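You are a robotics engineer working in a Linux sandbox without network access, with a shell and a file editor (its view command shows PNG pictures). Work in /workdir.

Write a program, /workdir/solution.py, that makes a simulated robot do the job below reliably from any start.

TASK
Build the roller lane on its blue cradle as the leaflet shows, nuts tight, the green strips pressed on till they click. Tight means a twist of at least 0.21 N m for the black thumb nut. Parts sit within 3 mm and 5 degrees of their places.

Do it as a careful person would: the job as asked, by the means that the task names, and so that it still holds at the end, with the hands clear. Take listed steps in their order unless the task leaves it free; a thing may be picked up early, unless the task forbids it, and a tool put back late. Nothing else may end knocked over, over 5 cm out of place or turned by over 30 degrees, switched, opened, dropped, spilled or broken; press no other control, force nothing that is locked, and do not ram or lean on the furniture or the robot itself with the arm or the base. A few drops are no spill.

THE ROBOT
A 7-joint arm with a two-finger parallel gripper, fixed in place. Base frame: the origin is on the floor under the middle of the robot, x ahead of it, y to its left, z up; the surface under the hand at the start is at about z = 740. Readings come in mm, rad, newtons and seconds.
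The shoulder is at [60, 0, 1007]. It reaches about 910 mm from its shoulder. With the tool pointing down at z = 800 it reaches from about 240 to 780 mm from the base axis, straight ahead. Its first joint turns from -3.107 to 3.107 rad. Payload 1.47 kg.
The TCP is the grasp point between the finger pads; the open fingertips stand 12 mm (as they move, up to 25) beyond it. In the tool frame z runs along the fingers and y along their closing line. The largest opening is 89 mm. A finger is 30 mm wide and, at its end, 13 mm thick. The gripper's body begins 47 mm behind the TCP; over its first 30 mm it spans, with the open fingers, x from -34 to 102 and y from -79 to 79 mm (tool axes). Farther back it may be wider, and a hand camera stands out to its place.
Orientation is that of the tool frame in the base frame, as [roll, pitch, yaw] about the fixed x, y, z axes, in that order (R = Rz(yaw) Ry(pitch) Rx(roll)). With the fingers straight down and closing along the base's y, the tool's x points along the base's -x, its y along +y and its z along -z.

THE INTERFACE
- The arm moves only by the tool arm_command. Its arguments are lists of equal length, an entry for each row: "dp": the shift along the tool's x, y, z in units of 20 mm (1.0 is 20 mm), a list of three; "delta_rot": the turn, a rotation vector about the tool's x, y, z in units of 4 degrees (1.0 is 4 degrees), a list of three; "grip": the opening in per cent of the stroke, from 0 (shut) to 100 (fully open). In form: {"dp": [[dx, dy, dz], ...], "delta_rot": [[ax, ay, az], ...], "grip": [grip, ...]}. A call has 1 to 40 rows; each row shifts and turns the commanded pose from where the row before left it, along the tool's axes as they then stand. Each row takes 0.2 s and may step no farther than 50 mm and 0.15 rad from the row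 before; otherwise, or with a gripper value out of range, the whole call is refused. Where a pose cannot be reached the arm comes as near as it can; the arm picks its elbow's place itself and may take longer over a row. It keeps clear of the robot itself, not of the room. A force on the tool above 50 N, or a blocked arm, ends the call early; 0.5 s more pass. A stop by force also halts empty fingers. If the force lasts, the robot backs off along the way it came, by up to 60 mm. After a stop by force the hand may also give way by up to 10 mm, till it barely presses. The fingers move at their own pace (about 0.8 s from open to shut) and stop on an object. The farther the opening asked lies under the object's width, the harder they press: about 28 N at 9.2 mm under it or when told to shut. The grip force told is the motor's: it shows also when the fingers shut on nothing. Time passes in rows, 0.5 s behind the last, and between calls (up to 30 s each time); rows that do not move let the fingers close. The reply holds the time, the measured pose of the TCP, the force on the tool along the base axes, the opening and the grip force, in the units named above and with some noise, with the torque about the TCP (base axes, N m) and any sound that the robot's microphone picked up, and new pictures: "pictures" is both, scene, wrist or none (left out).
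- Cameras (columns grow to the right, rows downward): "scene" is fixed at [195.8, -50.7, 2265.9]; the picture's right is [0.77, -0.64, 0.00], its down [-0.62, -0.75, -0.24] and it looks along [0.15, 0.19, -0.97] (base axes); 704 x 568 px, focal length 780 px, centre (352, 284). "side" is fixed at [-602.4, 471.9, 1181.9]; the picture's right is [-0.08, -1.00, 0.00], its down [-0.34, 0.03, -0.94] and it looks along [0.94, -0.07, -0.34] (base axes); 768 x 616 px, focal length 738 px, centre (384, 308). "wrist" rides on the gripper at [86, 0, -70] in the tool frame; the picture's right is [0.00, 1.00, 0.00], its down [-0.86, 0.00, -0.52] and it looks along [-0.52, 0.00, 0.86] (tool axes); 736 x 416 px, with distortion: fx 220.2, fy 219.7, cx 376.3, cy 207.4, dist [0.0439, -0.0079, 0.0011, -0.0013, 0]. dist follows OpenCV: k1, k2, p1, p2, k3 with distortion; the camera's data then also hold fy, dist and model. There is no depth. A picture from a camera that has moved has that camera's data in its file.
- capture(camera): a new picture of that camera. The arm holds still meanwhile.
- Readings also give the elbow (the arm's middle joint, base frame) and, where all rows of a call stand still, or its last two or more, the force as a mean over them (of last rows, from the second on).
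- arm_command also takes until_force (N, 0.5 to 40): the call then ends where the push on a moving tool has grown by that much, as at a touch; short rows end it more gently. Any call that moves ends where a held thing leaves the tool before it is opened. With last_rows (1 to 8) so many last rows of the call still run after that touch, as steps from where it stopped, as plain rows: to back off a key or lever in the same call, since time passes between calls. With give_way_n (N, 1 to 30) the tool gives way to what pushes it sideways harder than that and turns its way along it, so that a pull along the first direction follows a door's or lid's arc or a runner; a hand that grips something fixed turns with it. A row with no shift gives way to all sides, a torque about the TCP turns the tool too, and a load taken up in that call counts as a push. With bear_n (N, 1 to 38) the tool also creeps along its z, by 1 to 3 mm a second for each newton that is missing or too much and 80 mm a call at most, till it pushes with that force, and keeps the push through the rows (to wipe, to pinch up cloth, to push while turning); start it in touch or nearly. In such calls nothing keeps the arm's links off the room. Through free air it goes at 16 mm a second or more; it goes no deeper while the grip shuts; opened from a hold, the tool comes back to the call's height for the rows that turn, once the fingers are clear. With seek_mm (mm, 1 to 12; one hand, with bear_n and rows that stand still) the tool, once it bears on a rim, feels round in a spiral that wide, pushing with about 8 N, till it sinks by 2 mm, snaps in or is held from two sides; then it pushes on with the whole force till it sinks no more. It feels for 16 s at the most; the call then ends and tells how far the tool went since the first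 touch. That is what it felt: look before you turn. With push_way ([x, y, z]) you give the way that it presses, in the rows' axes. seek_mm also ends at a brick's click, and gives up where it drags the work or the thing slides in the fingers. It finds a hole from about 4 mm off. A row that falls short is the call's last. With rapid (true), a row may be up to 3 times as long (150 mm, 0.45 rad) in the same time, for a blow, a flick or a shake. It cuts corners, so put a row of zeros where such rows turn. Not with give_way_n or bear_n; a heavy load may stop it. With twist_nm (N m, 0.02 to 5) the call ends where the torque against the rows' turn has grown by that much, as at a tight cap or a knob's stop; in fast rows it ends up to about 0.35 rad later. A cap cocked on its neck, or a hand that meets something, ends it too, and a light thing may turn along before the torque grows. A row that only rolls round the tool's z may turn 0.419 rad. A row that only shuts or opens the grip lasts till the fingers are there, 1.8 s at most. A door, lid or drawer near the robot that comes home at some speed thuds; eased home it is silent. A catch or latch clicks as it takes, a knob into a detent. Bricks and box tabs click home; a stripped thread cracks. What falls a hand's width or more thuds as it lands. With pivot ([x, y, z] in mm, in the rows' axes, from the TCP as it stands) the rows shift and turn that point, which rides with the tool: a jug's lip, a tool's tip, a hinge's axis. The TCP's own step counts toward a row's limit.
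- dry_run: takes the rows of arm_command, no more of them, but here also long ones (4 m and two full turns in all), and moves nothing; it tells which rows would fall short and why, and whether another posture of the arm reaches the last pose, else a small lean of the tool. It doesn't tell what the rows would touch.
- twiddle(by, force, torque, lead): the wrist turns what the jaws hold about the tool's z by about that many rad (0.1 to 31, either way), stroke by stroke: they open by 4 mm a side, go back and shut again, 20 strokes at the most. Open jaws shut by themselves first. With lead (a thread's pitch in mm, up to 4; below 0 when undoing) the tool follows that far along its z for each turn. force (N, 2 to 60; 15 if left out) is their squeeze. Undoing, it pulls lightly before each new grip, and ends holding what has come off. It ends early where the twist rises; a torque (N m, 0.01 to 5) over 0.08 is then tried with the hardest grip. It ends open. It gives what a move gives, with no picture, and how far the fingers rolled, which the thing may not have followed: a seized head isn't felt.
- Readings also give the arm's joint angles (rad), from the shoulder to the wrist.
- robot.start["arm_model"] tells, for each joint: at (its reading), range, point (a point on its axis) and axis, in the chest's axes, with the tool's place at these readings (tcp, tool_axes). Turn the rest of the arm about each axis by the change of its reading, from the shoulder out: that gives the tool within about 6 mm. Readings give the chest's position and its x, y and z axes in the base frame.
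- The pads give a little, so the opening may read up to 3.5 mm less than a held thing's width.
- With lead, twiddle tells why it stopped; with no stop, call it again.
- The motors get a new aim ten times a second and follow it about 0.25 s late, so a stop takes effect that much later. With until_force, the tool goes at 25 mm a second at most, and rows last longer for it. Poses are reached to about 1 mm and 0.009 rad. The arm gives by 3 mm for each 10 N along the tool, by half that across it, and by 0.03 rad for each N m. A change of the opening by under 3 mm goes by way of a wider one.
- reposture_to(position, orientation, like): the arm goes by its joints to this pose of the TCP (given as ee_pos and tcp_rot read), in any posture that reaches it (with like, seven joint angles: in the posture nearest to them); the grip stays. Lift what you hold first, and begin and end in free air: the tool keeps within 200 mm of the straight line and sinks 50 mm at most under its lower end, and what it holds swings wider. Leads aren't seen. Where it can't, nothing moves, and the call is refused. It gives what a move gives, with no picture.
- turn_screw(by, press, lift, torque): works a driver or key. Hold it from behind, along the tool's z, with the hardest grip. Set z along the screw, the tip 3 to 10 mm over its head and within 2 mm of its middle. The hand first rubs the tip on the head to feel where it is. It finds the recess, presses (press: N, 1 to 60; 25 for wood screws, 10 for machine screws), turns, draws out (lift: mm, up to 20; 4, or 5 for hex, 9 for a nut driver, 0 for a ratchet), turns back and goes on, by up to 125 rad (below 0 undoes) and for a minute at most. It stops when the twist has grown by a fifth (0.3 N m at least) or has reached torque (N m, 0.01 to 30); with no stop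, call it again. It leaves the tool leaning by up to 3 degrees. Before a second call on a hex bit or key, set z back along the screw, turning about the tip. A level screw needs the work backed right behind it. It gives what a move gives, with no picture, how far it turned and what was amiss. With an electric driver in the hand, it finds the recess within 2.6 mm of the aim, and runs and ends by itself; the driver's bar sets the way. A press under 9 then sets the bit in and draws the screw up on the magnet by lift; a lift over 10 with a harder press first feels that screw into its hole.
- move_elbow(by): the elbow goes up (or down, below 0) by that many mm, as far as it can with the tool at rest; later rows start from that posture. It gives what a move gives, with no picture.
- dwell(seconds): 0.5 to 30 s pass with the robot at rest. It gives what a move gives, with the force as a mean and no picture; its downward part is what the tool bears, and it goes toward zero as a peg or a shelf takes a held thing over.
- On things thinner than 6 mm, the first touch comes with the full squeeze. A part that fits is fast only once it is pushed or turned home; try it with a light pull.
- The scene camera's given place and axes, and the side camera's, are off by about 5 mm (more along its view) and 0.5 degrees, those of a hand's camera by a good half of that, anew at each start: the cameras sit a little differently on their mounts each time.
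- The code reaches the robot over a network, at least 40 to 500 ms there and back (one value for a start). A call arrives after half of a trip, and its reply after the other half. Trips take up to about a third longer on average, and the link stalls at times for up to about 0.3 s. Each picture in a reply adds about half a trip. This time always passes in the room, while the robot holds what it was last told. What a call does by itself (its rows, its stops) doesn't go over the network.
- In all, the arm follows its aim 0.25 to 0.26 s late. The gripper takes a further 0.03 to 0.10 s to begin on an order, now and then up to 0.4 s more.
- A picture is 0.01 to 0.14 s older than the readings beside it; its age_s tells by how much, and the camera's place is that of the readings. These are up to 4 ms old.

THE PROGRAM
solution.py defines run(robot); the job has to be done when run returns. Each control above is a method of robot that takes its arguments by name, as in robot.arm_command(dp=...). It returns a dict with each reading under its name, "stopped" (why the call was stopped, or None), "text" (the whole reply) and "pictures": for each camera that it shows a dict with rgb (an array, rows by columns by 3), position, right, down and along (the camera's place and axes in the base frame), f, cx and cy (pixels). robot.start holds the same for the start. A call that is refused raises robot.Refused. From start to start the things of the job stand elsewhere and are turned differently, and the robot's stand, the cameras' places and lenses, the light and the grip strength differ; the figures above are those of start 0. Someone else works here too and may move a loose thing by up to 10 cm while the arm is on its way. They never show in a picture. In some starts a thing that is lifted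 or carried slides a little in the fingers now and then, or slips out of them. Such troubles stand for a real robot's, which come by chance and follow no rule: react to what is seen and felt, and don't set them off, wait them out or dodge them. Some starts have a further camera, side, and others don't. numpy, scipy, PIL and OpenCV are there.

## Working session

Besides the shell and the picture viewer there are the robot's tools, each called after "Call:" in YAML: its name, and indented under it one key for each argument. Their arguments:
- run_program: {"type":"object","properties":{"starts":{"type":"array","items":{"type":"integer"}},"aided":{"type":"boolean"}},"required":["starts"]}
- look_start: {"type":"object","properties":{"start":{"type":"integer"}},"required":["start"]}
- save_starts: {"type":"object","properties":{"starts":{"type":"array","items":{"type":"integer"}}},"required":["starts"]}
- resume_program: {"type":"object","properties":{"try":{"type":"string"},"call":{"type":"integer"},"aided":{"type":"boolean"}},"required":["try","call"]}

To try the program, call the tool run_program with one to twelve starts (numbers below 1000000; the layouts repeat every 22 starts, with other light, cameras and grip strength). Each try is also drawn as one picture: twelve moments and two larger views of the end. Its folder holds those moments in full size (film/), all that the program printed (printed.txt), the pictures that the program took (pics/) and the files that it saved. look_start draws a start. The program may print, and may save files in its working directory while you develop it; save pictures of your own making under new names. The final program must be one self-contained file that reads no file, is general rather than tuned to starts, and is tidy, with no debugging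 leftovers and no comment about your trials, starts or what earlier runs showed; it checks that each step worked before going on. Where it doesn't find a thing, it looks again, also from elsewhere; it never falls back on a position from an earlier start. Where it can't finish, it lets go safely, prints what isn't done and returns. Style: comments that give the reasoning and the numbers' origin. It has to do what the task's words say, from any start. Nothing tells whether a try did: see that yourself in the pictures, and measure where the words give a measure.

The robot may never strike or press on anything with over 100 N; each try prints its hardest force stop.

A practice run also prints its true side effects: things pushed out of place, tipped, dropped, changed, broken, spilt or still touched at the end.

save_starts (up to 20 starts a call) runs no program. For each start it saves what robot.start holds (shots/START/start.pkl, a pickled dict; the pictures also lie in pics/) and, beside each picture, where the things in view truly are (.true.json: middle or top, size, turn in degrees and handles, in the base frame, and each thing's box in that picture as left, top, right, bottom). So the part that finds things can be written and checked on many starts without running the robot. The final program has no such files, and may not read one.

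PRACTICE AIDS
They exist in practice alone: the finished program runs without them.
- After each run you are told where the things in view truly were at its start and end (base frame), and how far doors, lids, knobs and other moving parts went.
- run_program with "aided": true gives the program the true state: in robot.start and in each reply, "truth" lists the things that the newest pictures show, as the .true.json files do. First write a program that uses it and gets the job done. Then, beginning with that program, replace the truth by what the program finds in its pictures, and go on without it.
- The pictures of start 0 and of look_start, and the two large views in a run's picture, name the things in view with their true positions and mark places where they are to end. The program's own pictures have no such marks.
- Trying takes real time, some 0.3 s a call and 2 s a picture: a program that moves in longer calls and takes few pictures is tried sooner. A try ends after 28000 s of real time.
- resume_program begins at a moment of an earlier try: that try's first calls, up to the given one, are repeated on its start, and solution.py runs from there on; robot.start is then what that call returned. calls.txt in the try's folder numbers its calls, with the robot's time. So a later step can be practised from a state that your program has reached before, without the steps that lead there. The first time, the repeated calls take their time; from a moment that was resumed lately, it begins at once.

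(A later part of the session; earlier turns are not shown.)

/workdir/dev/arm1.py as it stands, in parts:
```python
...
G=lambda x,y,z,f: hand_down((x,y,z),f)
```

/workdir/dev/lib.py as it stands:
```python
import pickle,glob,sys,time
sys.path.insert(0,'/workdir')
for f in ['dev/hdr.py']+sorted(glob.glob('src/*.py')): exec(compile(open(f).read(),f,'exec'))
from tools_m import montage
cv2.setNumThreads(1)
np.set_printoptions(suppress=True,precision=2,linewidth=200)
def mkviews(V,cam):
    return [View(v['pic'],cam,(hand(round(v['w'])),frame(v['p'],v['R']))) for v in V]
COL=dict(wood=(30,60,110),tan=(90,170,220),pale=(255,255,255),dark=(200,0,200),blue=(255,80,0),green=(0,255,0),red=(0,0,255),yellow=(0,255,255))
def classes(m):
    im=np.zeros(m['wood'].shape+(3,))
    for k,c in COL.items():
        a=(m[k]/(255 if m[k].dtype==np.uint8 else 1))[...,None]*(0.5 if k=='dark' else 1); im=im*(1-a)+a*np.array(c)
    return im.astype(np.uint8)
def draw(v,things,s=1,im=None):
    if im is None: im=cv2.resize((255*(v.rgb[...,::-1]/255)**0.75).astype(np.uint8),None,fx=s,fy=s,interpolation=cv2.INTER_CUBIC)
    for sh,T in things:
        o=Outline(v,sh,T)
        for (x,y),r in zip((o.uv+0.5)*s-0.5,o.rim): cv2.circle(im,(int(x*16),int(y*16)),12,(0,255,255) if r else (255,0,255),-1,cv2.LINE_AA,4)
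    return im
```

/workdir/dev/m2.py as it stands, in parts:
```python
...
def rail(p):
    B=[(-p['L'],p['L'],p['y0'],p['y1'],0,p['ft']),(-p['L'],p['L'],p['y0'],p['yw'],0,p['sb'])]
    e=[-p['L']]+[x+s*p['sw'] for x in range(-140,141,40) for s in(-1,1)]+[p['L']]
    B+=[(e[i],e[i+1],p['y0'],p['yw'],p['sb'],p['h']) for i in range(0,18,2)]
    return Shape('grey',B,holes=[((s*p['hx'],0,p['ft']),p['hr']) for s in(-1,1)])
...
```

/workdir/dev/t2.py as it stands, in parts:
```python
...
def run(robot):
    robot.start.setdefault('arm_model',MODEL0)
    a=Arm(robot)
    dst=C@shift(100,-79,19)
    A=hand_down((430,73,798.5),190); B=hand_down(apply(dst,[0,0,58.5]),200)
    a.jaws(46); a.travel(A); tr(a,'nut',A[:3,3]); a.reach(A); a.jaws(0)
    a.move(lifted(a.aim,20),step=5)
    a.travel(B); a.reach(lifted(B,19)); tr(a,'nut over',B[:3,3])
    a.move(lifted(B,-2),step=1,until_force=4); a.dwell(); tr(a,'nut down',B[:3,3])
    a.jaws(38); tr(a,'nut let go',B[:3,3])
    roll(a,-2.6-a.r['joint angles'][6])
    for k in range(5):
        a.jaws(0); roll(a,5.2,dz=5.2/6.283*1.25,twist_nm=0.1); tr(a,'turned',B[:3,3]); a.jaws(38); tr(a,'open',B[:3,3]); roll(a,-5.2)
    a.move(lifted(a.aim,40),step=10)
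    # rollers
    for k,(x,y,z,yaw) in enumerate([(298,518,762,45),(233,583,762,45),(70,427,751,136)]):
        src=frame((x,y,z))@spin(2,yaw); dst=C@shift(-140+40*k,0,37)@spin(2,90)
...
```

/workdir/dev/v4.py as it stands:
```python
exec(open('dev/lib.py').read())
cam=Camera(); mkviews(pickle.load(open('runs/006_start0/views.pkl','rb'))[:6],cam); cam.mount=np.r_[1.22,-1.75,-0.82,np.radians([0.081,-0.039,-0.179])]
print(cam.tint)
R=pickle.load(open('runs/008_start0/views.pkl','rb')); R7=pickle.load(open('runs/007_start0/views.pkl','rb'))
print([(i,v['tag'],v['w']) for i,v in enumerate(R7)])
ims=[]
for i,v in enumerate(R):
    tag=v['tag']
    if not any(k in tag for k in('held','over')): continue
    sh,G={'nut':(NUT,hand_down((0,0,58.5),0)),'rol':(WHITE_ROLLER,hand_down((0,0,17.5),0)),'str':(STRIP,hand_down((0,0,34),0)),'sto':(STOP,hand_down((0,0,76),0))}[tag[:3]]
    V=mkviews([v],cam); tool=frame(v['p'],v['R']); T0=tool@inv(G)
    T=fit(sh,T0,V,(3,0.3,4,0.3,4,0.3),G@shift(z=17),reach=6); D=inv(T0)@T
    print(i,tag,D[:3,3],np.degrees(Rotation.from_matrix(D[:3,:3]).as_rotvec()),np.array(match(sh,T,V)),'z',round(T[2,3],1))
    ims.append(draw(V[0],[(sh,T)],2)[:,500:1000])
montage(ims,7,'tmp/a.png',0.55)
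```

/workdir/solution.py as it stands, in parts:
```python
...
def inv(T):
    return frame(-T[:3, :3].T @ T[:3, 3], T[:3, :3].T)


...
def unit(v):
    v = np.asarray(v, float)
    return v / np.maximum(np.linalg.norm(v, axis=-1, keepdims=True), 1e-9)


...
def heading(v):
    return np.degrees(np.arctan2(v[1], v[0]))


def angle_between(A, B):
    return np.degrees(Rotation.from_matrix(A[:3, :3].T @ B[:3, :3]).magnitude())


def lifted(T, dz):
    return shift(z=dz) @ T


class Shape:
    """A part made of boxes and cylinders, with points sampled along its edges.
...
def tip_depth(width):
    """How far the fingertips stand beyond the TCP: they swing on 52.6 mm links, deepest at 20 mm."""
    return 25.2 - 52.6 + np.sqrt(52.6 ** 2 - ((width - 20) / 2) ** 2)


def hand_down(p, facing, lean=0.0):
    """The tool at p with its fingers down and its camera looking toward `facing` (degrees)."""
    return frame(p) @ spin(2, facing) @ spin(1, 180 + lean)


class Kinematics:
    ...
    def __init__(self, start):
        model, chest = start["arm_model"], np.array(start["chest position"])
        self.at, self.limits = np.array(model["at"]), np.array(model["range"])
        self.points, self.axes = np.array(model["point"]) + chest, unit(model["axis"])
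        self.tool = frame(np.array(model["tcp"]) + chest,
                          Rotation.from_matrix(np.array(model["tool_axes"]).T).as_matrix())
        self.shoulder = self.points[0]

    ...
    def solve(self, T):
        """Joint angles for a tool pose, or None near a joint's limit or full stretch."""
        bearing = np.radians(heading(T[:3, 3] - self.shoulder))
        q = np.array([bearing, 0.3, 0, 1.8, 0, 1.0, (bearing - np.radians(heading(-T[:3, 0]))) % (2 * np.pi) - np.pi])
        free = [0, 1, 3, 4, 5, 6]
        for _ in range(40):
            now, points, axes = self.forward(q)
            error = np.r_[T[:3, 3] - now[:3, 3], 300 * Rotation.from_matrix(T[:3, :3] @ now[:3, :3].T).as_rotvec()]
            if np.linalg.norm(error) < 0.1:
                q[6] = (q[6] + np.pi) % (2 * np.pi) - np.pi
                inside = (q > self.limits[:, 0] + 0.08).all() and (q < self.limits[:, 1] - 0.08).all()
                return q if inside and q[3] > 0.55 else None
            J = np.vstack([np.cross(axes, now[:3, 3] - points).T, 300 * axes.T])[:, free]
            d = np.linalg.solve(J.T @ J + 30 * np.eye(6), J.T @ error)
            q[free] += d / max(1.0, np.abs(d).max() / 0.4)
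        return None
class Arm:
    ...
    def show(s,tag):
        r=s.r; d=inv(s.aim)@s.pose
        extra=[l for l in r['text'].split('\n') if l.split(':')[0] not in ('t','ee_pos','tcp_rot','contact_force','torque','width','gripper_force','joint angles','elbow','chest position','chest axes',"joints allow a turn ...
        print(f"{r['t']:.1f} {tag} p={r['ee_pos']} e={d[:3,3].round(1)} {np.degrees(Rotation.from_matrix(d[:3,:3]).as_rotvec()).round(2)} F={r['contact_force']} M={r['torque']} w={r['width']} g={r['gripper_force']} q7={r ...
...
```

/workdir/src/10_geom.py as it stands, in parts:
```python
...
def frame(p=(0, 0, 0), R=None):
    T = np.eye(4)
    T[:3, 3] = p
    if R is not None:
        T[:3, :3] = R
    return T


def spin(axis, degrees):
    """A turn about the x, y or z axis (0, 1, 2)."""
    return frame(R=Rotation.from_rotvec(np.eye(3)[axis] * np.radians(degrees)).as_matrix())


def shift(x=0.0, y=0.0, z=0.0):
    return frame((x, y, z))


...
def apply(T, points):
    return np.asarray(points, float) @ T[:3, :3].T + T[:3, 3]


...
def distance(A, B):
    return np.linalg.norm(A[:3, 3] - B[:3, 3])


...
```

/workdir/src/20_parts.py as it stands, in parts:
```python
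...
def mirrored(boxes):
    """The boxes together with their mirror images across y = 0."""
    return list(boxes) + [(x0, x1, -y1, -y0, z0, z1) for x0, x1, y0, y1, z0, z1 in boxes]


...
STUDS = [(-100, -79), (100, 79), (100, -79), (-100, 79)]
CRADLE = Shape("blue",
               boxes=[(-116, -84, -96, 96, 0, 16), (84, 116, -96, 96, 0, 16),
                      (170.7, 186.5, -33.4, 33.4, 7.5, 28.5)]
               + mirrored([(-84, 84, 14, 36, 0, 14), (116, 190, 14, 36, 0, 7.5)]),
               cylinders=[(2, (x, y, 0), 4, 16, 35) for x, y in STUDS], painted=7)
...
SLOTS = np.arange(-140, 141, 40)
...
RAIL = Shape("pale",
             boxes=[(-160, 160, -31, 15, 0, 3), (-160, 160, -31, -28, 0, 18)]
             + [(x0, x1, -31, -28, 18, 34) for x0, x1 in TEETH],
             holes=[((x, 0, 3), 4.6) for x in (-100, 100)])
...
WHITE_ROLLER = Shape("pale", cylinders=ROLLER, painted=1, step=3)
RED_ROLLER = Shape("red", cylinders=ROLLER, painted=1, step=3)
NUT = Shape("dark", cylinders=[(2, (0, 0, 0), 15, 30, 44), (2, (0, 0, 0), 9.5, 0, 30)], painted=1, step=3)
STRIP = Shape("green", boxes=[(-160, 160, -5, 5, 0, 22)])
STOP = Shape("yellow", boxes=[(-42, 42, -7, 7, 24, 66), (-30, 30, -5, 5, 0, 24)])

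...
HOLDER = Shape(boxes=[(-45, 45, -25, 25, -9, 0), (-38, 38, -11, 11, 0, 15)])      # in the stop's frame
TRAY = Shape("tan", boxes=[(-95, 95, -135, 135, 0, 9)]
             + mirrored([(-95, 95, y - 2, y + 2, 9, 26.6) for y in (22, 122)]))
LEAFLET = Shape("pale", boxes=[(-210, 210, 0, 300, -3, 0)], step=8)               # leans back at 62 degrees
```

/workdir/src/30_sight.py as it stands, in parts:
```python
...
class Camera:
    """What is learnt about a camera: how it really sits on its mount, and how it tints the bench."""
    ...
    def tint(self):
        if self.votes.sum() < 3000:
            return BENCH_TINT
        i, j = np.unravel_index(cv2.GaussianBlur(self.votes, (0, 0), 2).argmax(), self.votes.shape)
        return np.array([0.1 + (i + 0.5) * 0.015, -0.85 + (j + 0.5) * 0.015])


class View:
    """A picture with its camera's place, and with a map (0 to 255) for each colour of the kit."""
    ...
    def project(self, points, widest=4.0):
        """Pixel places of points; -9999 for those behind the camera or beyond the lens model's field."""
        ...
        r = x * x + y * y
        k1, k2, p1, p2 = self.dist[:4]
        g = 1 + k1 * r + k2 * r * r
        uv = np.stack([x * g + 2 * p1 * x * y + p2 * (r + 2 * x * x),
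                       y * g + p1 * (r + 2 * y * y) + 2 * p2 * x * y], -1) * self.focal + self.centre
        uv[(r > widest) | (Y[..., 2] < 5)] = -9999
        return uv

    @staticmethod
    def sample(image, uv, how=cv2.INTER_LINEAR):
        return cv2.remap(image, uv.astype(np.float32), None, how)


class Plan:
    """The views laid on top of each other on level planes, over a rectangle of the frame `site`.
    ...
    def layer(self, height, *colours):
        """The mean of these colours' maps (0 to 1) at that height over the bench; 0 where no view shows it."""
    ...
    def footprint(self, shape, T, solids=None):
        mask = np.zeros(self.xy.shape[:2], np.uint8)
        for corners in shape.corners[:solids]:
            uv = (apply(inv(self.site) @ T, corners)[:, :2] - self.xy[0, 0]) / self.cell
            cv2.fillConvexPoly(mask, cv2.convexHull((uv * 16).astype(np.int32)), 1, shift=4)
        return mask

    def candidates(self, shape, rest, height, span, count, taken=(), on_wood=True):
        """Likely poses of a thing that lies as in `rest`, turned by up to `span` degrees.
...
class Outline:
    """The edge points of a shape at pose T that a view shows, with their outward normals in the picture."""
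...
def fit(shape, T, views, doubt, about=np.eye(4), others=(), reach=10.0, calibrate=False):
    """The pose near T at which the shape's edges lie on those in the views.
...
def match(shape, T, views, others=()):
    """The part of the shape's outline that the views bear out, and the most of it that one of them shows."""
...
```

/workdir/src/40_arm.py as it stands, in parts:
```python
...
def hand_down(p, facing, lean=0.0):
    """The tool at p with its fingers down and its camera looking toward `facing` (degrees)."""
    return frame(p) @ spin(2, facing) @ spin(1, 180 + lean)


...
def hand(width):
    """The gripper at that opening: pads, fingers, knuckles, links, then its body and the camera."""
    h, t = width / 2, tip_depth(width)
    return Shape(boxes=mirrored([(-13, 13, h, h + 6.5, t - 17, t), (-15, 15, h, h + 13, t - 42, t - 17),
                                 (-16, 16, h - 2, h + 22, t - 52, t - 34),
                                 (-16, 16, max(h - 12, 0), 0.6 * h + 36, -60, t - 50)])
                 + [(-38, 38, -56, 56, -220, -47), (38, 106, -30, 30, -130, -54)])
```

View /workdir/tmp/a.png

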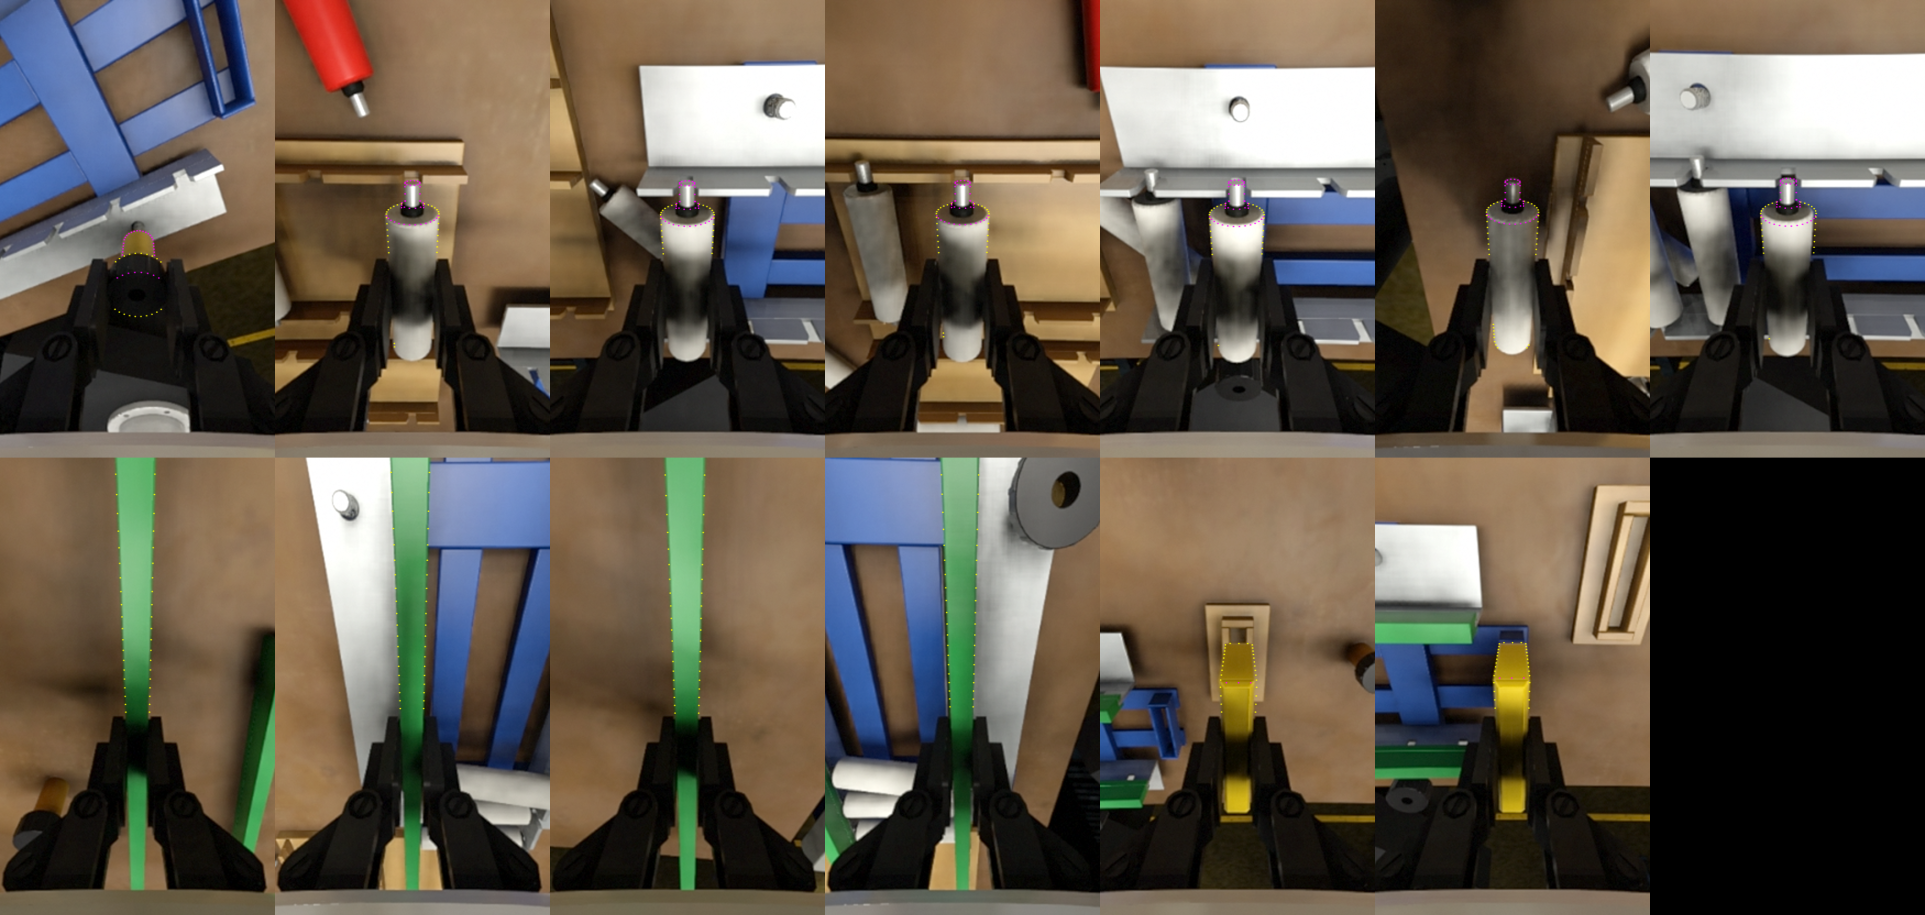

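```bash
cd /workdir; awk '/^449|^451/,/^519/' runs/008_start0/printed.txt | grep -v "above seat" | cut -c1-150 | sed -n '1,16p;28,52p'
python3 - <<'EOF'
s=open('src/40_arm.py').read()
s=s.replace("(-16, 16, h - 2, h + 22, t - 52, t - 34)","(-16, 16, h, h + 22, t - 52, t - 34)").replace("(-16, 16, max(h - 12, 0), 0.6 * h + 36, -60, t - 50)","(-16, 16, 0.7 * h, 0.6 * h + 36, -60, t - 50)")
open('src/40_arm.py','w').write(s)
EOF
cat >> src/30_sight.py <<'EOF'


def slide_in_fingers(shape, T, pads, view):
    """How a held thing, thought to be at T, has slid between the pads: a motion in the frame `pads`.

    The hand shades it and it hangs over things of its own colour, so this goes by edges alone: of
    all slides along the pads and turns between them, it takes the one that meets the most edge."""
    outline = Outline(view, shape, T)
    tone = cv2.GaussianBlur(np.log(view.rgb.astype(np.float32) + 20), (0, 0), 0.8)
    slopes = [cv2.Sobel(tone, -1, 1 - k, k, scale=1 / 8) * (view.open[..., None] > 250) for k in (0, 1)]
    points, normal = apply(inv(pads), outline.X[outline.lone]), outline.normal[outline.lone]
    shifts = np.array(list(itertools.product(np.arange(-6, 6.1, 0.5), [0], np.arange(-4, 12.1, 0.5))))
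    best = (0.0, np.eye(4))
    for pitch in range(-10, 11) if len(points) else ():
        uv = view.project(apply(pads, apply(spin(1, pitch), points) + shifts[:, None]))
        across = sum(view.sample(slopes[k], uv) * normal[:, k, None] for k in (0, 1))
        edge = np.tanh(np.linalg.norm(across, axis=2) / 0.15).mean(1)
        edge -= 0.02 * np.sqrt((shifts ** 2).sum(1) + pitch ** 2) ** 0.5            # most often it has not slid
        best = max(best, (edge.max(), frame(shifts[edge.argmax()]) @ spin(1, pitch)), key=lambda b: b[0])
    return best[1]
EOF
python3 - <<'EOF'
s=open('/workdir/dev/v4.py').read()
s=s.replace("for i,v in enumerate(R):","for i,v in enumerate(R+R7[:10]+R7[15:]):").replace("{'nut':","{'rai':(RAIL,hand_down((0,-29.5,33),0 if i<51 else 180)),'nut':")
s=s.replace("T=fit(sh,T0,V,(3,0.3,4,0.3,4,0.3),G@shift(z=17),reach=6)","t0=time.time(); pads=tool@shift(z=17); S=slide_in_fingers(sh,T0,pads,V[0]); T=pads@S@inv(pads)@T0; T2=fit(sh,T,V,(1,0.3,1,0.3,1,0.3),G@shift(z=17),reach=0); D2=inv(T0)@T2").replace("np.array(match(sh,T,V))","'|',D2[:3,3],np.degrees(Rotation.from_matrix(D2[:3,:3]).as_rotvec()),round(time.time()-t0,1)")
open('/workdir/dev/v4.py','w').write(s)
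EOF
export OMP_NUM_THREADS=1 OPENBLAS_NUM_THREADS=1; python3 dev/v4.py
```

```text
451.0 move p=[395.4, 297.3, 818.4] e=[-0.1 -0.1  0. ] [ 0.09  0.11 -0.15] F=[0.3, -0.4, 0.2] M=[0.05, 0.0, -0.06] w=10.0 g=27.8 q7=1.511 ['heard: snap
452.6 dwell p=[395.4, 297.3, 818.4] e=[-0.1 -0.1  0. ] [ 0.02  0.11 -0.15] F=[0.5, 0.3, 0.1] M=[0.05, 0.03, -0.05] w=10.0 g=27.9 q7=1.511 ['mean force
   truth strip down slotted rail [411.0, 313.0, 773.0] -45.0 0 [756.0, 790.0]
   truth strip down green guide strip [396.0, 297.0, 795.0] -45.0 0 [784.0, 806.0]
454.1 move p=[395.4, 297.3, 818.4] e=[-0.1 -0.1 -1.5] [ 0.02  0.11 -0.15] F=[-0.2, -0.9, 2.4] M=[-0.04, 0.04, -0.04] w=10.0 g=28.0 q7=1.511 ['mean for
455.5 move p=[395.4, 297.3, 818.4] e=[-0.1 -0.1 -3. ] [ 0.02  0.11 -0.15] F=[-1.5, -1.1, 7.0] M=[-0.04, 0.06, -0.02] w=10.0 g=27.8 q7=1.511 ['mean for
456.9 move p=[395.5, 297.3, 818.4] e=[-0.  -0.2 -4.5] [ 0.02  0.11 -0.15] F=[-3.4, -3.8, 11.9] M=[-0.05, 0.11, -0.04] w=10.0 g=27.2 q7=1.511 ['mean fo
458.3 move p=[395.5, 297.3, 818.4] e=[-0.  -0.2 -6. ] [ 0.02  0.11 -0.15] F=[-4.2, -2.6, 13.7] M=[-0.07, 0.11, -0.07] w=10.0 g=28.3 q7=1.511 ['mean fo
459.7 move p=[395.5, 297.4, 818.4] e=[-0.1 -0.3 -7.5] [ 0.02  0.11 -0.15] F=[-5.9, -5.4, 17.7] M=[-0.11, 0.17, -0.06] w=10.0 g=28.2 q7=1.511 ['mean fo
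461.1 move p=[395.5, 297.4, 818.4] e=[-0.1 -0.3 -9. ] [ 0.02  0.11 -0.04] F=[-8.9, -7.0, 20.4] M=[-0.16, 0.19, -0.02] w=10.0 g=28.1 q7=1.511 ['mean fo
462.5 move p=[395.6, 297.5, 818.4] e=[ -0.1  -0.4 -10.5] [ 0.02  0.11 -0.04] F=[-8.6, -7.4, 23.8] M=[-0.2, 0.2, -0.11] w=10.0 g=28.4 q7=1.513 ['mean f
463.9 move p=[395.6, 297.5, 818.3] e=[ -0.1  -0.4 -11.9] [ 0.02  0.11 -0.04] F=[-10.5, -9.2, 28.0] M=[-0.18, 0.22, -0.05] w=10.0 g=28.4 q7=1.513 ['mea
465.2 move p=[395.6, 297.5, 818.3] e=[ -0.1  -0.4 -13.4] [ 0.02  0.11 -0.04] F=[-9.8, -10.8, 29.1] M=[-0.2, 0.3, -0.02] w=10.0 g=28.2 q7=1.513 ['mean 
   truth strip pressed slotted rail [411.0, 313.0, 773.0] -45.0 0 [756.0, 790.0]
   truth strip pressed green guide strip [396.0, 298.0, 795.0] -45.0 0 [784.0, 806.0]
467.2 jaws p=[395.4, 297.5, 818.3] e=[ -0.2  -0.3 -13.4] [-0.09  0.11 -0.04] F=[-0.3, 0.0, 0.4] M=[-0.05, -0.01, -0.06] w=20.1 g=0.2 q7=1.513 ['mean f
482.7 dwell p=[755.0, -67.6, 799.8] e=[ 0.3 -0.2 -0.8] [-0.02  0.11  0.11] F=[0.4, -0.4, -0.5] M=[-0.01, 0.01, -0.02] w=10.0 g=28.0 q7=-1.051 ['mean f
   truth strip held green guide strip [755.0, -68.0, 777.0] -125.0 0 [766.0, 788.0]
484.4 move p=[754.5, -68.0, 878.5] e=[-0.3 -0.4  1.5] [0.09 0.11 0.11] F=[0.1, -0.2, -1.8] M=[-0.02, -0.02, 0.0] w=10.0 g=27.9 q7=-1.051 []
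488.0 swing p=[325.4, 227.4, 880.5] e=[-0.2 -0.2 -0.5] [ 0.09 -0.   -0.27] F=[-0.7, 0.3, -0.8] M=[-0.04, 0.01, 0.0] w=10.0 g=28.4 q7=1.489 []
489.2 move p=[326.0, 227.1, 833.3] e=[ 0.4 -0.4  0.7] [ 0.09 -0.11 -0.27] F=[0.0, 0.6, -0.6] M=[0.01, 0.01, 0.01] w=10.0 g=27.9 q7=1.484 []
491.0 move p=[326.1, 227.5, 831.2] e=[ 0.2 -0.8 -3.2] [ 0.09 -0.69 -0.44] F=[-0.7, -1.3, 6.4] M=[0.22, 0.35, 0.06] w=10.0 g=28.1 q7=1.461 []
   truth strip over slotted rail [310.0, 212.0, 773.0] 135.0 0 [756.0, 790.0]
   truth strip over green guide strip [326.0, 228.0, 805.0] 136.0 1 [792.0, 818.0]
492.8 dwell p=[325.3, 226.4, 828.1] e=[ 0.4  0.6 -0.1] [ 0.09 -0.11 -0.27] F=[0.5, 0.7, -0.4] M=[-0.02, -0.01, -0.01] w=10.0 g=28.0 q7=1.484 ['mean fo
495.4 move p=[325.5, 227.3, 821.1] e=[-0.1 -0.2  0. ] [ 0.03  0.11 -0.15] F=[0.5, 1.2, -2.7] M=[-0.07, -0.03, -0.05] w=10.0 g=27.9 q7=1.491 ['heard: s
497.0 dwell p=[325.5, 227.3, 821.1] e=[-0.1 -0.2  0. ] [ 0.03  0.11 -0.15] F=[0.1, 1.1, -3.6] M=[-0.06, -0.04, -0.05] w=10.0 g=27.6 q7=1.491 ['mean fo
   truth strip down slotted rail [310.0, 212.0, 773.0] 135.0 0 [756.0, 790.0]
   truth strip down green guide strip [325.0, 227.0, 795.0] 135.0 0 [784.0, 806.0]
498.5 move p=[325.5, 227.3, 821.1] e=[-0.1 -0.2 -1.5] [ 0.09  0.11 -0.27] F=[-2.4, 2.9, 1.6] M=[-0.14, 0.01, -0.06] w=10.0 g=27.4 q7=1.489 ['mean forc
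499.9 move p=[325.5, 227.3, 821.1] e=[-0.1 -0.2 -3. ] [-0.02  0.11 -0.27] F=[-3.2, -1.6, 4.3] M=[-0.07, -0.03, -0.03] w=10.0 g=27.9 q7=1.489 ['mean fo
501.3 move p=[325.5, 227.3, 821.1] e=[-0.1 -0.2 -4.5] [ 0.03  0.11 -0.15] F=[-3.1, -2.9, 10.0] M=[-0.11, 0.03, -0.01] w=10.0 g=27.7 q7=1.489 ['mean fo
502.7 move p=[325.5, 227.4, 821.1] e=[-0.2 -0.3 -6. ] [ 0.03  0.11 -0.15] F=[-5.8, -4.2, 13.6] M=[-0.19, 0.09, -0.04] w=10.0 g=28.4 q7=1.489 ['mean fo
504.1 move p=[325.5, 227.4, 821.1] e=[-0.2 -0.3 -7.5] [ 0.03  0.11 -0.15] F=[-6.3, -5.3, 16.0] M=[-0.18, 0.1, -0.04] w=10.0 g=27.8 q7=1.489 ['mean for
505.4 move p=[325.6, 227.4, 821.1] e=[-0.1 -0.4 -9. ] [ 0.03  0.11 -0.15] F=[-8.3, -6.8, 21.1] M=[-0.21, 0.14, -0.04] w=10.0 g=28.0 q7=1.489 ['mean fo
506.8 move p=[325.6, 227.4, 821.1] e=[ -0.1  -0.4 -10.5] [ 0.03  0.11 -0.15] F=[-9.9, -9.2, 26.5] M=[-0.21, 0.2, -0.08] w=10.0 g=28.0 q7=1.489 ['mean 
508.2 move p=[325.6, 227.4, 821.1] e=[ -0.1  -0.4 -12. ] [ 0.03  0.11 -0.15] F=[-11.4, -9.0, 29.2] M=[-0.21, 0.19, -0.02] w=10.0 g=28.4 q7=1.489 ['mea
509.6 move p=[325.6, 227.4, 821.0] e=[ -0.1  -0.4 -13.4] [ 0.03 -0.   -0.15] F=[-13.3, -9.7, 33.0] M=[-0.29, 0.25, 0.02] w=10.0 g=28.2 q7=1.489 ['mean
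   truth strip pressed slotted rail [310.0, 212.0, 773.0] 135.0 0 [756.0, 790.0]
   truth strip pressed green guide strip [325.0, 227.0, 795.0] 135.0 0 [784.0, 806.0]
511.7 jaws p=[325.8, 227.6, 820.9] e=[ -0.1  -0.6 -13.3] [ 0.03 -0.   -0.15] F=[-0.2, 0.3, -0.3] M=[0.01, -0.02, 0.04] w=20.1 g=0.0 q7=1.489 ['mean fo
[ 0.28 -0.39]
[(0, 'rail before', 22.1), (1, 'rail held', 2.9), (2, 'rail over', 2.9), (3, 'rail down', 2.9), (4, 'rail left', 15.9), (5, 'rail before', 21.9), (6, 'rail held', 3.1), (7, 'rail over', 3.1), (8, 'rail down', 3.1), (9, 'rail left', 16.0), (10, 'nut before', 46.1), (11, 'nut held', 0.3), (12, 'nut over', 0.3), (13, 'nut down', 0.3), (14, 'nut done', 0.3), (15, 'nut before', 45.9), (16, 'nut held', 29.5), (17, 'nut over', 29.5), (18, 'nut down', 29.5), (19, 'nut done', 44.8)]
1 nut over [ 0.28 -0.   -0.49] [-0.  1.  0.] | [ 0.28 -0.08 -0.46] [-0.02  0.99  0.  ] 0.5 z 778.2
15 roller held [ 1.01  0.   -2.  ] [-0. -1.  0.] | [ 1.12 -0.4  -2.67] [-0.   -1.15  0.06] 0.8 z 784.7
16 roller over [ 1.01  0.   -1.  ] [-0. -1.  0.] | [ 1.03 -0.42 -1.53] [-0.   -1.23  0.09] 0.8 z 795.9
20 roller held [ 4.03  0.   -5.5 ] [-0. -4. -0.] | [ 4.45  0.07 -5.52] [ 0.01 -3.68 -0.2 ] 0.7 z 781.4
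21 roller over [ 0.01 -0.    0.  ] [-0. -1. -0.] | [-0.49 -0.37  0.05] [-0.   -0.69  0.03] 0.5 z 797.5
25 roller held [ 1.01  0.   -5.5 ] [ 0. -1. -0.] | [ 1.13  0.11 -5.77] [ 0.   -0.56 -0.11] 0.6 z 770.2
26 roller over [-1. -0. -3.] [-0.  0. -0.] | [-1.   -0.64 -2.76] [-0.01  0.31  0.11] 0.6 z 794.2
30 strip held [-0.  0. -0.] [ 0.  0. -0.] | [ 0.01 -0.39  0.02] [ 0.03 -0.04  0.26] 0.4 z 765.0
31 strip over [0. 0. 0.] [ 0. -0. -0.] | [ 0.09 -0.04 -0.28] [ 0.   -0.29  0.03] 0.4 z 794.0
36 strip held [ 0.  0. -0.] [-0. -0. -0.] | [-0.04 -0.24  0.19] [0.02 0.13 0.12] 0.5 z 765.8
37 strip over [ 0. -0.  0.] [-0.  0. -0.] | [ 0.04  0.31 -0.46] [-0.03 -0.13  0.15] 0.4 z 797.2
42 stop held [ 3.03  0.   -1.99] [ 0. -1.  0.] | [ 3.29 -0.05 -1.81] [-0.01 -1.12  0.03] 0.3 z 793.1
43 stop over [ 0.  0. -0.] [ 0.  0. -0.] | [ 0.34 -0.22 -0.09] [-0.05 -0.    0.12] 0.3 z 772.7
47 rail held [ 0.  0. -0.] [-0. -0. -0.] | [-0.46  0.08  0.26] [ 0.02 -0.18 -0.03] 0.7 z 760.7
48 rail over [-0.   0.   0.5] [ 0. -0.  0.] | [-0.57  0.36  0.79] [-0.05 -0.37 -0.11] 0.8 z 778.6
52 rail held [0.73 0.   3.16] [ 0. -8. -0.] | [ 0.96 -0.03  3.19] [-0.06 -8.49 -0.06] 0.7 z 763.4
53 rail over [-0.  0. -0.] [ 0.  0. -0.] | [-0.65  0.11 -0.28] [-0.07  0.32  0.1 ] 0.7 z 778.7
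57 nut held [0. 0. 0.] [-0. -0.  0.] | [-0.17 -0.13 -0.13] [-0.02  0.11 -0.  ] 0.4 z 759.2
58 nut over [ 0.22  0.   -1.49] [-0. -1.  0.] | [ 0.27 -0.16 -1.52] [-0.06 -1.02 -0.  ] 0.3 z 776.8
```

View /workdir/tmp/a.png

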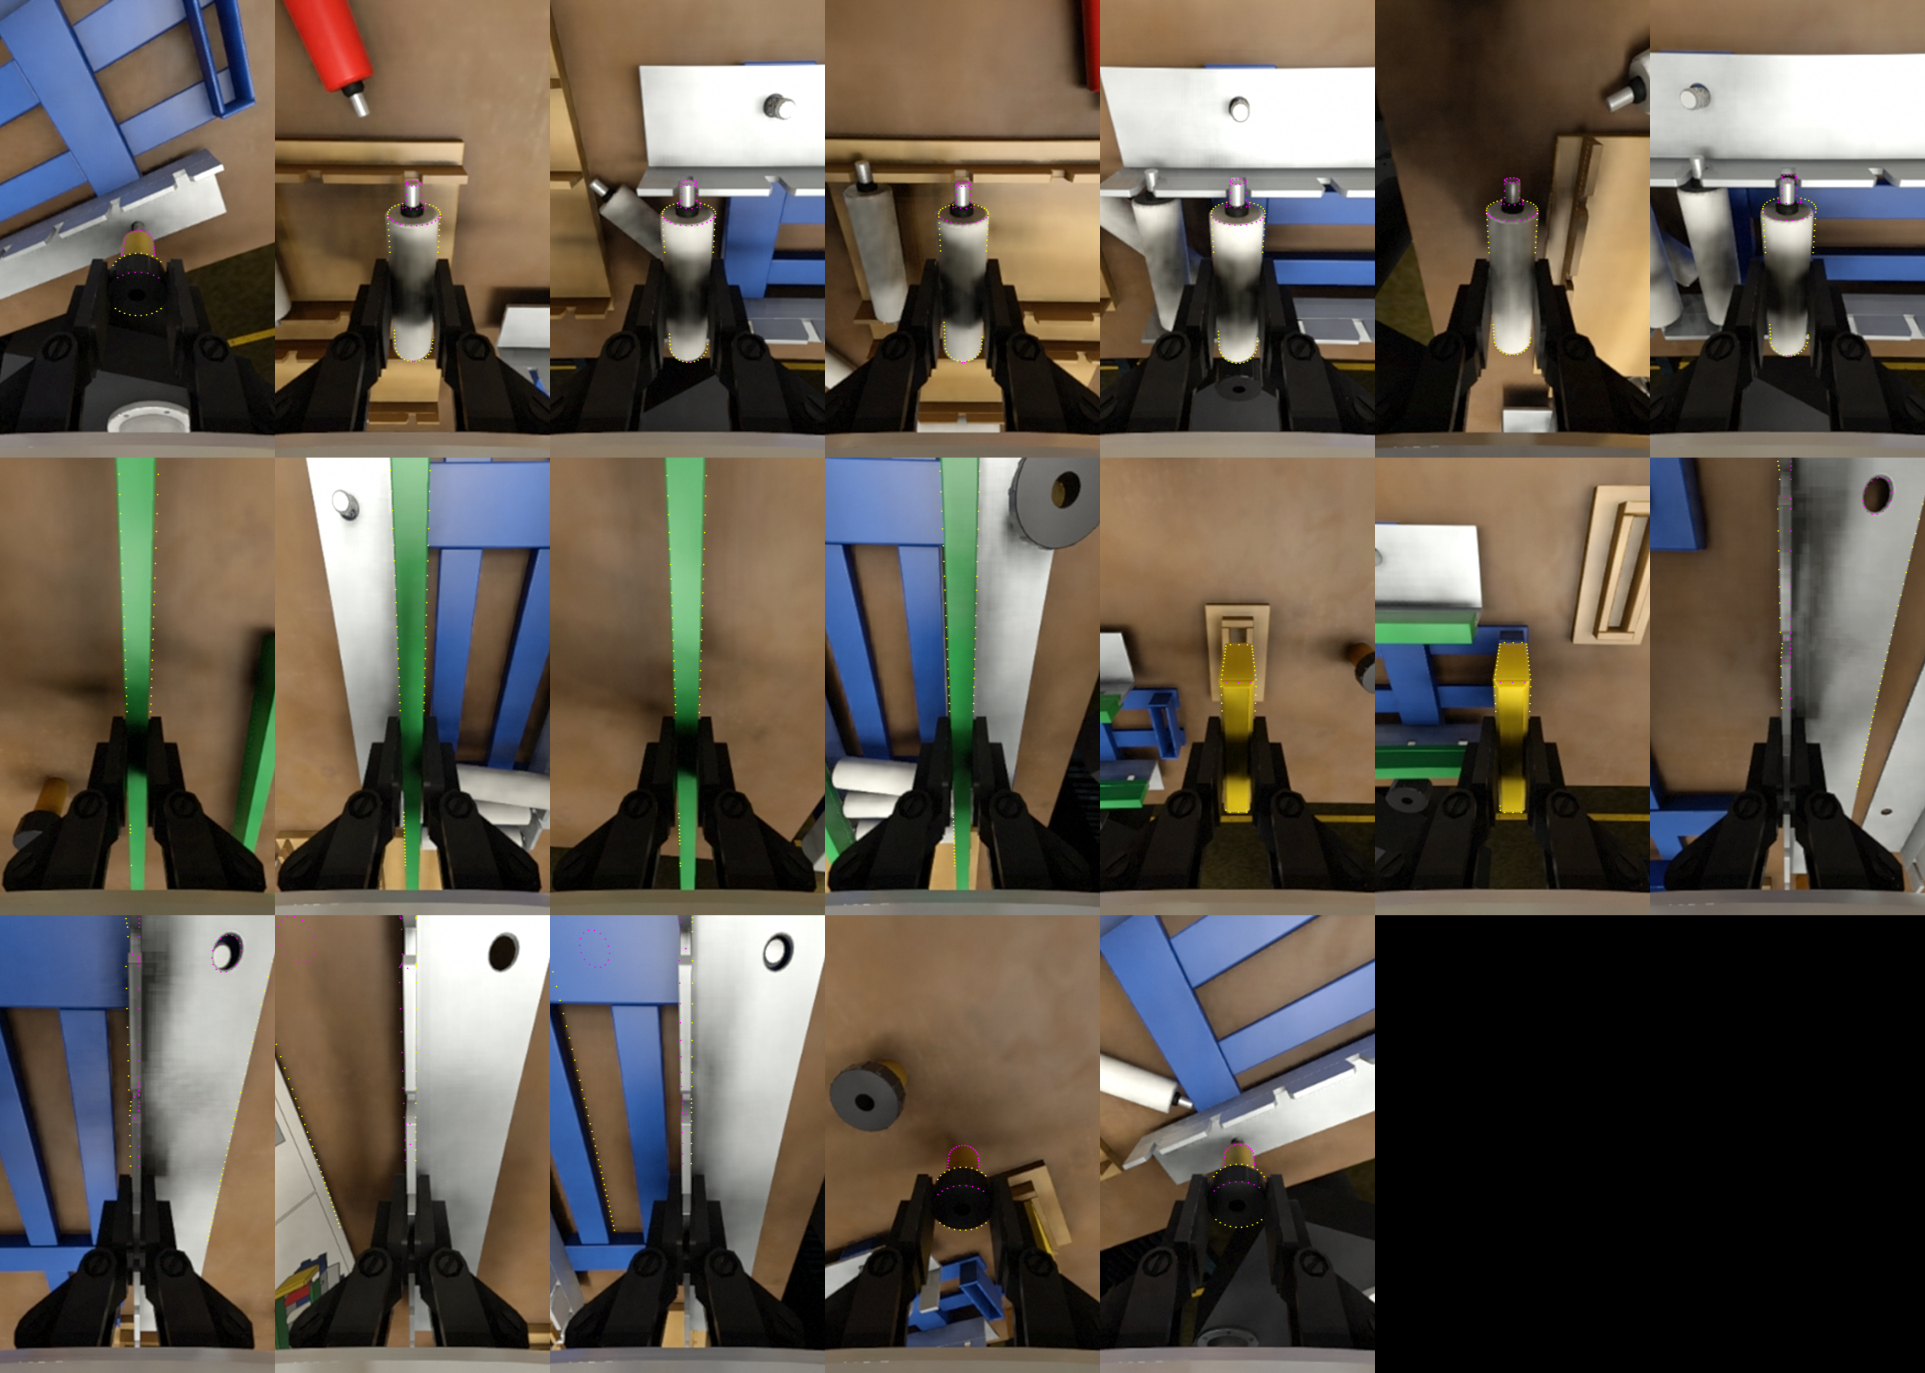

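```bash
cd /workdir; python3 - <<'EOF'
s=open('src/30_sight.py').read()
s=s.replace("""        edge -= 0.02 * np.sqrt((shifts ** 2).sum(1) + pitch ** 2) ** 0.5            # most often it has not slid
""","""        # One picture cannot tell a slide down from one away from the camera; weight makes it slide down.
        edge -= 0.04 * np.abs(shifts[:, 0]) + 0.004 * np.abs(shifts[:, 2]) + 0.01 * abs(pitch)
""").replace("np.arange(-6, 6.1, 0.5), [0]","np.arange(-4, 4.1, 0.5), [0]")
open('src/30_sight.py','w').write(s)
s=open('src/20_parts.py').read()
s=s.replace("""STOP = Shape("yellow", boxes=[(-42, 42, -7, 7, 24, 66), (-30, 30, -5, 5, 0, 24)])""","""STOP = Shape("yellow", boxes=[(-42, 42, -7, 7, 24, 66), (-30, 30, -5, 5, 0, 24)], painted=1)   # plate, tongue""")
s=s.replace("""LEAFLET = Shape("pale", boxes=[(-210, 210, 0, 300, -3, 0)], step=8)               # leans back at 62 degrees
""","""LEAFLET = Shape("pale", boxes=[(-210, 210, 0, 300, -3, 0)], step=8)
LEAFLET_FOOT = Shape("pale", boxes=[(-210, 210, 0, 50, -3, 0)], step=8)
LEAFLET_LEAN = spin(0, 62)
""")
open('src/20_parts.py','w').write(s)
EOF
cat > src/40_arm.py <<'EOF'


# ---------------------------------------------------------------- the arm

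STROKE = 89.0
CAMERA_AT = np.array([86.0, 0.0, -70.0])            # in the tool frame, from the task


class Trouble(Exception):
    """A step did not work out.  It can be tried again after a new look."""


def tip_depth(width):
    """How far the fingertips stand beyond the TCP: they swing on 52.6 mm links, deepest at 20 mm."""
    return 25.2 - 52.6 + np.sqrt(52.6 ** 2 - ((width - 20) / 2) ** 2)


@functools.lru_cache(maxsize=None)
def hand(width):
    """The gripper at that opening: pads, fingers, knuckles and links, then its body and the camera."""
    h, t = width / 2, tip_depth(width)
    return Shape(boxes=mirrored([(-13, 13, h, h + 6.5, t - 17, t), (-15, 15, h, h + 13, t - 42, t - 17),
                                 (-16, 16, h, h + 22, t - 52, t - 34),
                                 (-16, 16, 0.7 * h, 0.6 * h + 36, -60, t - 50)])
                 + [(-38, 38, -56, 56, -220, -47), (38, 106, -30, 30, -130, -54)])


def hand_down(p, facing, lean=0.0):
    """The tool at p with its fingers down and its camera looking toward `facing` (degrees).

    A lean above 0 tips the fingers toward the camera's side, so that the camera looks more steeply down."""
    return frame(p) @ spin(2, facing) @ spin(1, 180 + lean)


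def pose_of(reply):
    return frame(reply["ee_pos"], Rotation.from_euler("xyz", reply["tcp_rot"]).as_matrix())


def wrapped(degrees):
    return (degrees + 180) % 360 - 180


class Kinematics:
    """The arm with its elbow straight above the line from shoulder to wrist (third joint at 0)."""

    def __init__(self, start):
        model, chest = start["arm_model"], np.array(start["chest position"])
        self.at, self.limits = np.array(model["at"]), np.array(model["range"])
        self.points, self.axes = np.array(model["point"]) + chest, unit(model["axis"])
        self.tool = frame(np.array(model["tcp"]) + chest,
                          Rotation.from_matrix(np.array(model["tool_axes"]).T).as_matrix())
        self.shoulder = self.points[0]

    def bearing(self, p):
        return heading(p - self.shoulder)

    def roll(self, T):
        """About where the last joint stands at that pose (degrees): 0 when the camera faces the robot."""
        return wrapped(self.bearing(T[:3, 3]) - heading(T[:3, 1]) - 90)

    def forward(self, q):
        T, points, axes = np.eye(4), [], []
        turns = Rotation.from_rotvec(self.axes * (q - self.at)[:, None]).as_matrix()
        for point, axis, R in zip(self.points, self.axes, turns):
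            points.append(apply(T, point))
            axes.append(T[:3, :3] @ axis)
            T = T @ frame(point - R @ point, R)
        return T @ self.tool, np.array(points), np.array(axes)

    def solve(self, T):
        """Joint angles for a tool pose, or None near a joint's limit or full stretch."""
        if np.linalg.norm(apply(T, (0, 0, -150)) - self.shoulder) > 770:       # the flange's reach
            return None
        q = np.array([np.radians(self.bearing(T[:3, 3])), 0.3, 0, 1.8, 0, 1.0, np.radians(self.roll(T))])
        free = [0, 1, 3, 4, 5, 6]
        for _ in range(20):
            now, points, axes = self.forward(q)
            turn = Rotation.from_matrix(T[:3, :3] @ now[:3, :3].T).as_rotvec()
            error = np.r_[T[:3, 3] - now[:3, 3], 300 * turn]                   # a rad counts as 300 mm
            if np.linalg.norm(error) < 0.5:
                inside = (q > self.limits[:, 0] + 0.08).all() and (q < self.limits[:, 1] - 0.08).all()
                return q if inside and q[3] > 0.55 else None
            J = np.vstack([np.cross(axes, now[:3, 3] - points).T, 300 * axes.T])[:, free]
            d = np.linalg.solve(J.T @ J + 30 * np.eye(6), J.T @ error)
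            q[free] += d / max(1.0, np.abs(d).max() / 0.4)
        return None

    def reaches(self, T):
        """Whether the arm gets there with turning room left in its last joint."""
        return abs(self.roll(T)) < 135 and self.solve(T) is not None

    def between(self, A, B, step, turn=7.0, roll=None):
        """Poses on the straight way from A to B, turning the way round that the last joint allows."""
        sweep = wrapped(self.bearing(B[:3, 3]) - self.bearing(A[:3, 3]))
        yaw = sweep - self.roll(B) + (self.roll(A) if roll is None else roll + wrapped(self.roll(A) - roll))
        tilt = Rotation.from_matrix((inv(A) @ spin(2, -yaw) @ B)[:3, :3]).as_rotvec()
        n = int(max(distance(A, B) / step, (abs(yaw) + np.degrees(np.linalg.norm(tilt))) / turn)) + 1
        return [frame(A[:3, 3] + t * (B[:3, 3] - A[:3, 3]),
                      spin(2, t * yaw)[:3, :3] @ A[:3, :3] @ Rotation.from_rotvec(t * tilt).as_matrix())
                for t in np.arange(1, n + 1) / n]


class Arm:
    """Moves in the base frame.  Rows count from the commanded pose, so that is tracked as `aim`."""

    def __init__(self, robot):
        self.robot, self.kin = robot, Kinematics(robot.start)
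        self.note(robot.start)
        self.aim, self.opening = self.pose, self.width

    def note(self, reply):
        self.reply, self.pose, self.width = reply, pose_of(reply), reply["width"]
        self.roll = np.degrees(reply["joint angles"][6])

    def rows(self, poses, **how):
        """Runs through the poses, one a row; tells whether the robot ended the move early."""
        for i in range(0, len(poses), 40):
            part = poses[i:i + 40]
            steps = [inv(A) @ B for A, B in zip([self.aim] + part, part)]
            self.note(self.robot.arm_command(
                dp=[(D[:3, 3] / 20).tolist() for D in steps],
                delta_rot=[(Rotation.from_matrix(D[:3, :3]).as_rotvec(degrees=True) / 4).tolist() for D in steps],
                grip=[100 * min(self.opening / STROKE, 1)] * len(steps), **how))
            if self.reply["stopped"] or distance(self.pose, part[-1]) > 12:
                # The aim is now where the tool got to.  On a straight way down, its line is known exactly.
                straight = "until_force" in how and angle_between(self.aim, part[-1]) < 0.1
                way = unit(part[-1][:3, 3] - self.aim[:3, 3])
                along = way * (way @ (self.pose[:3, 3] - self.aim[:3, 3]))
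                self.aim = frame(along) @ self.aim if straight else self.pose
                return True
            self.aim = part[-1]
        return False

    def move(self, T, step=40.0):
        """A move through free air, of `step` mm in each 0.2 s."""
        if self.rows(self.kin.between(self.aim, T, step, roll=self.roll)):
            raise Trouble(f"a move ended early ({self.reply['stopped']})")

    def settle(self, T, step=15.0):
        """Goes to T.  A move lands up to 1 mm off, which the readings show, so it then makes up for that."""
        self.move(T, step)
        for _ in range(3):
            miss = (T[:3, 3] - self.pose[:3, 3]) * (1, 1, 0)
            if np.linalg.norm(miss) < 0.45:
                break
            self.move(frame(0.7 * miss) @ self.aim)

    def feel(self, dz, force, step=1.0):
        """Goes up or down by dz till the push on the tool has grown by `force`; tells whether it has."""
        return self.rows(self.kin.between(self.aim, lifted(self.aim, dz), step), until_force=force)

    def jaws(self, opening):
        self.opening = opening
        self.rows([self.aim])

    def repose(self):
        """Takes the plain posture where the tool stands, which also makes the aim exactly known again."""
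        like = self.kin.solve(self.aim)
        if like is not None:
            with contextlib.suppress(self.robot.Refused):
                self.note(self.robot.reposture_to(
                    position=self.aim[:3, 3].tolist(), like=like.tolist(),
                    orientation=Rotation.from_matrix(self.aim[:3, :3]).as_euler("xyz").tolist()))
EOF
cat > src/50_kinds.py <<'EOF'


# ---------------------------------------------------------------- how each part is found and handled

@dataclasses.dataclass(eq=False)
class Kind:
    name: str
    shape: Shape
    count: int = 1
    rests: tuple = ()          # poses in which it lies still, each with the height of the plane to seek it on
    span: int = 180            # degrees after which its outline from above repeats
    twin: np.ndarray = None    # a turn that leaves that outline the same, though not the thing
    least: float = 0.28        # the least product of plan score and outline match that counts as found
    width: float = 0.0         # its thickness between the pads
    grips: tuple = ()          # (cost, pose of the tool in its frame)
    twists: tuple = ()         # (cost, turn of the tool that the shutting pads take out again, play a side)
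    turns: tuple = (0, 180)    # turns about the upright in which it fits its seat
    entry: float = 0.0         # height over its seat at which it first meets the lane
    home: float = 0.0          # stopped higher than this over its seat, it is caught on something
    probes: tuple = ()         # sideways shifts to try when it is caught


def grips(width, y, lows, xs, pitches, corner=13.0, yaws=(0, 180)):
    """Grips across y with the fingertips' lowest corner at one of the heights `lows`, best first.

    They may be moved along the part by xs and pitched, which reaches farther but holds worse."""
    return [(0.5 * (low - lows[0]) + abs(x) / 16 + abs(pitch) / 10,
             hand_down((x, y, low + corner * abs(np.sin(np.radians(pitch)))), yaw, pitch) @ shift(z=-tip_depth(width)))
            for low, x, pitch, yaw in itertools.product(lows, both_ways(xs), both_ways(pitches), yaws)]


def twists(line, rolls, skews, plays):
    """Turns of the tool about the gripped line and about the upright.  The pads turn the part to suit."""
    return [(abs(roll) / 5 + abs(skew) / 3 + k,
             frame(line) @ spin(2, skew) @ spin(0, roll) @ inv(frame(line)), play + 0.3 * abs(skew))
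            for roll, skew, (k, play) in itertools.product(both_ways(rolls), both_ways(skews), enumerate(plays))]


def both_ways(values):
    return sorted({sign * v for v in values for sign in (1, -1)}, key=abs)


def around(*radii):
    return [(0, 0)] + [(r * np.cos(t), r * np.sin(t)) for r in radii for t in np.arange(6) * np.pi / 3 + r]


def rollers(name, shape, count):
    # The fingertips go 7.7 mm past the axis, which leaves them 3 mm over the bench.  The hubs pass
    # between the rails with 1 mm to spare at each end; else one lands on a slot, 11.5 mm too high.
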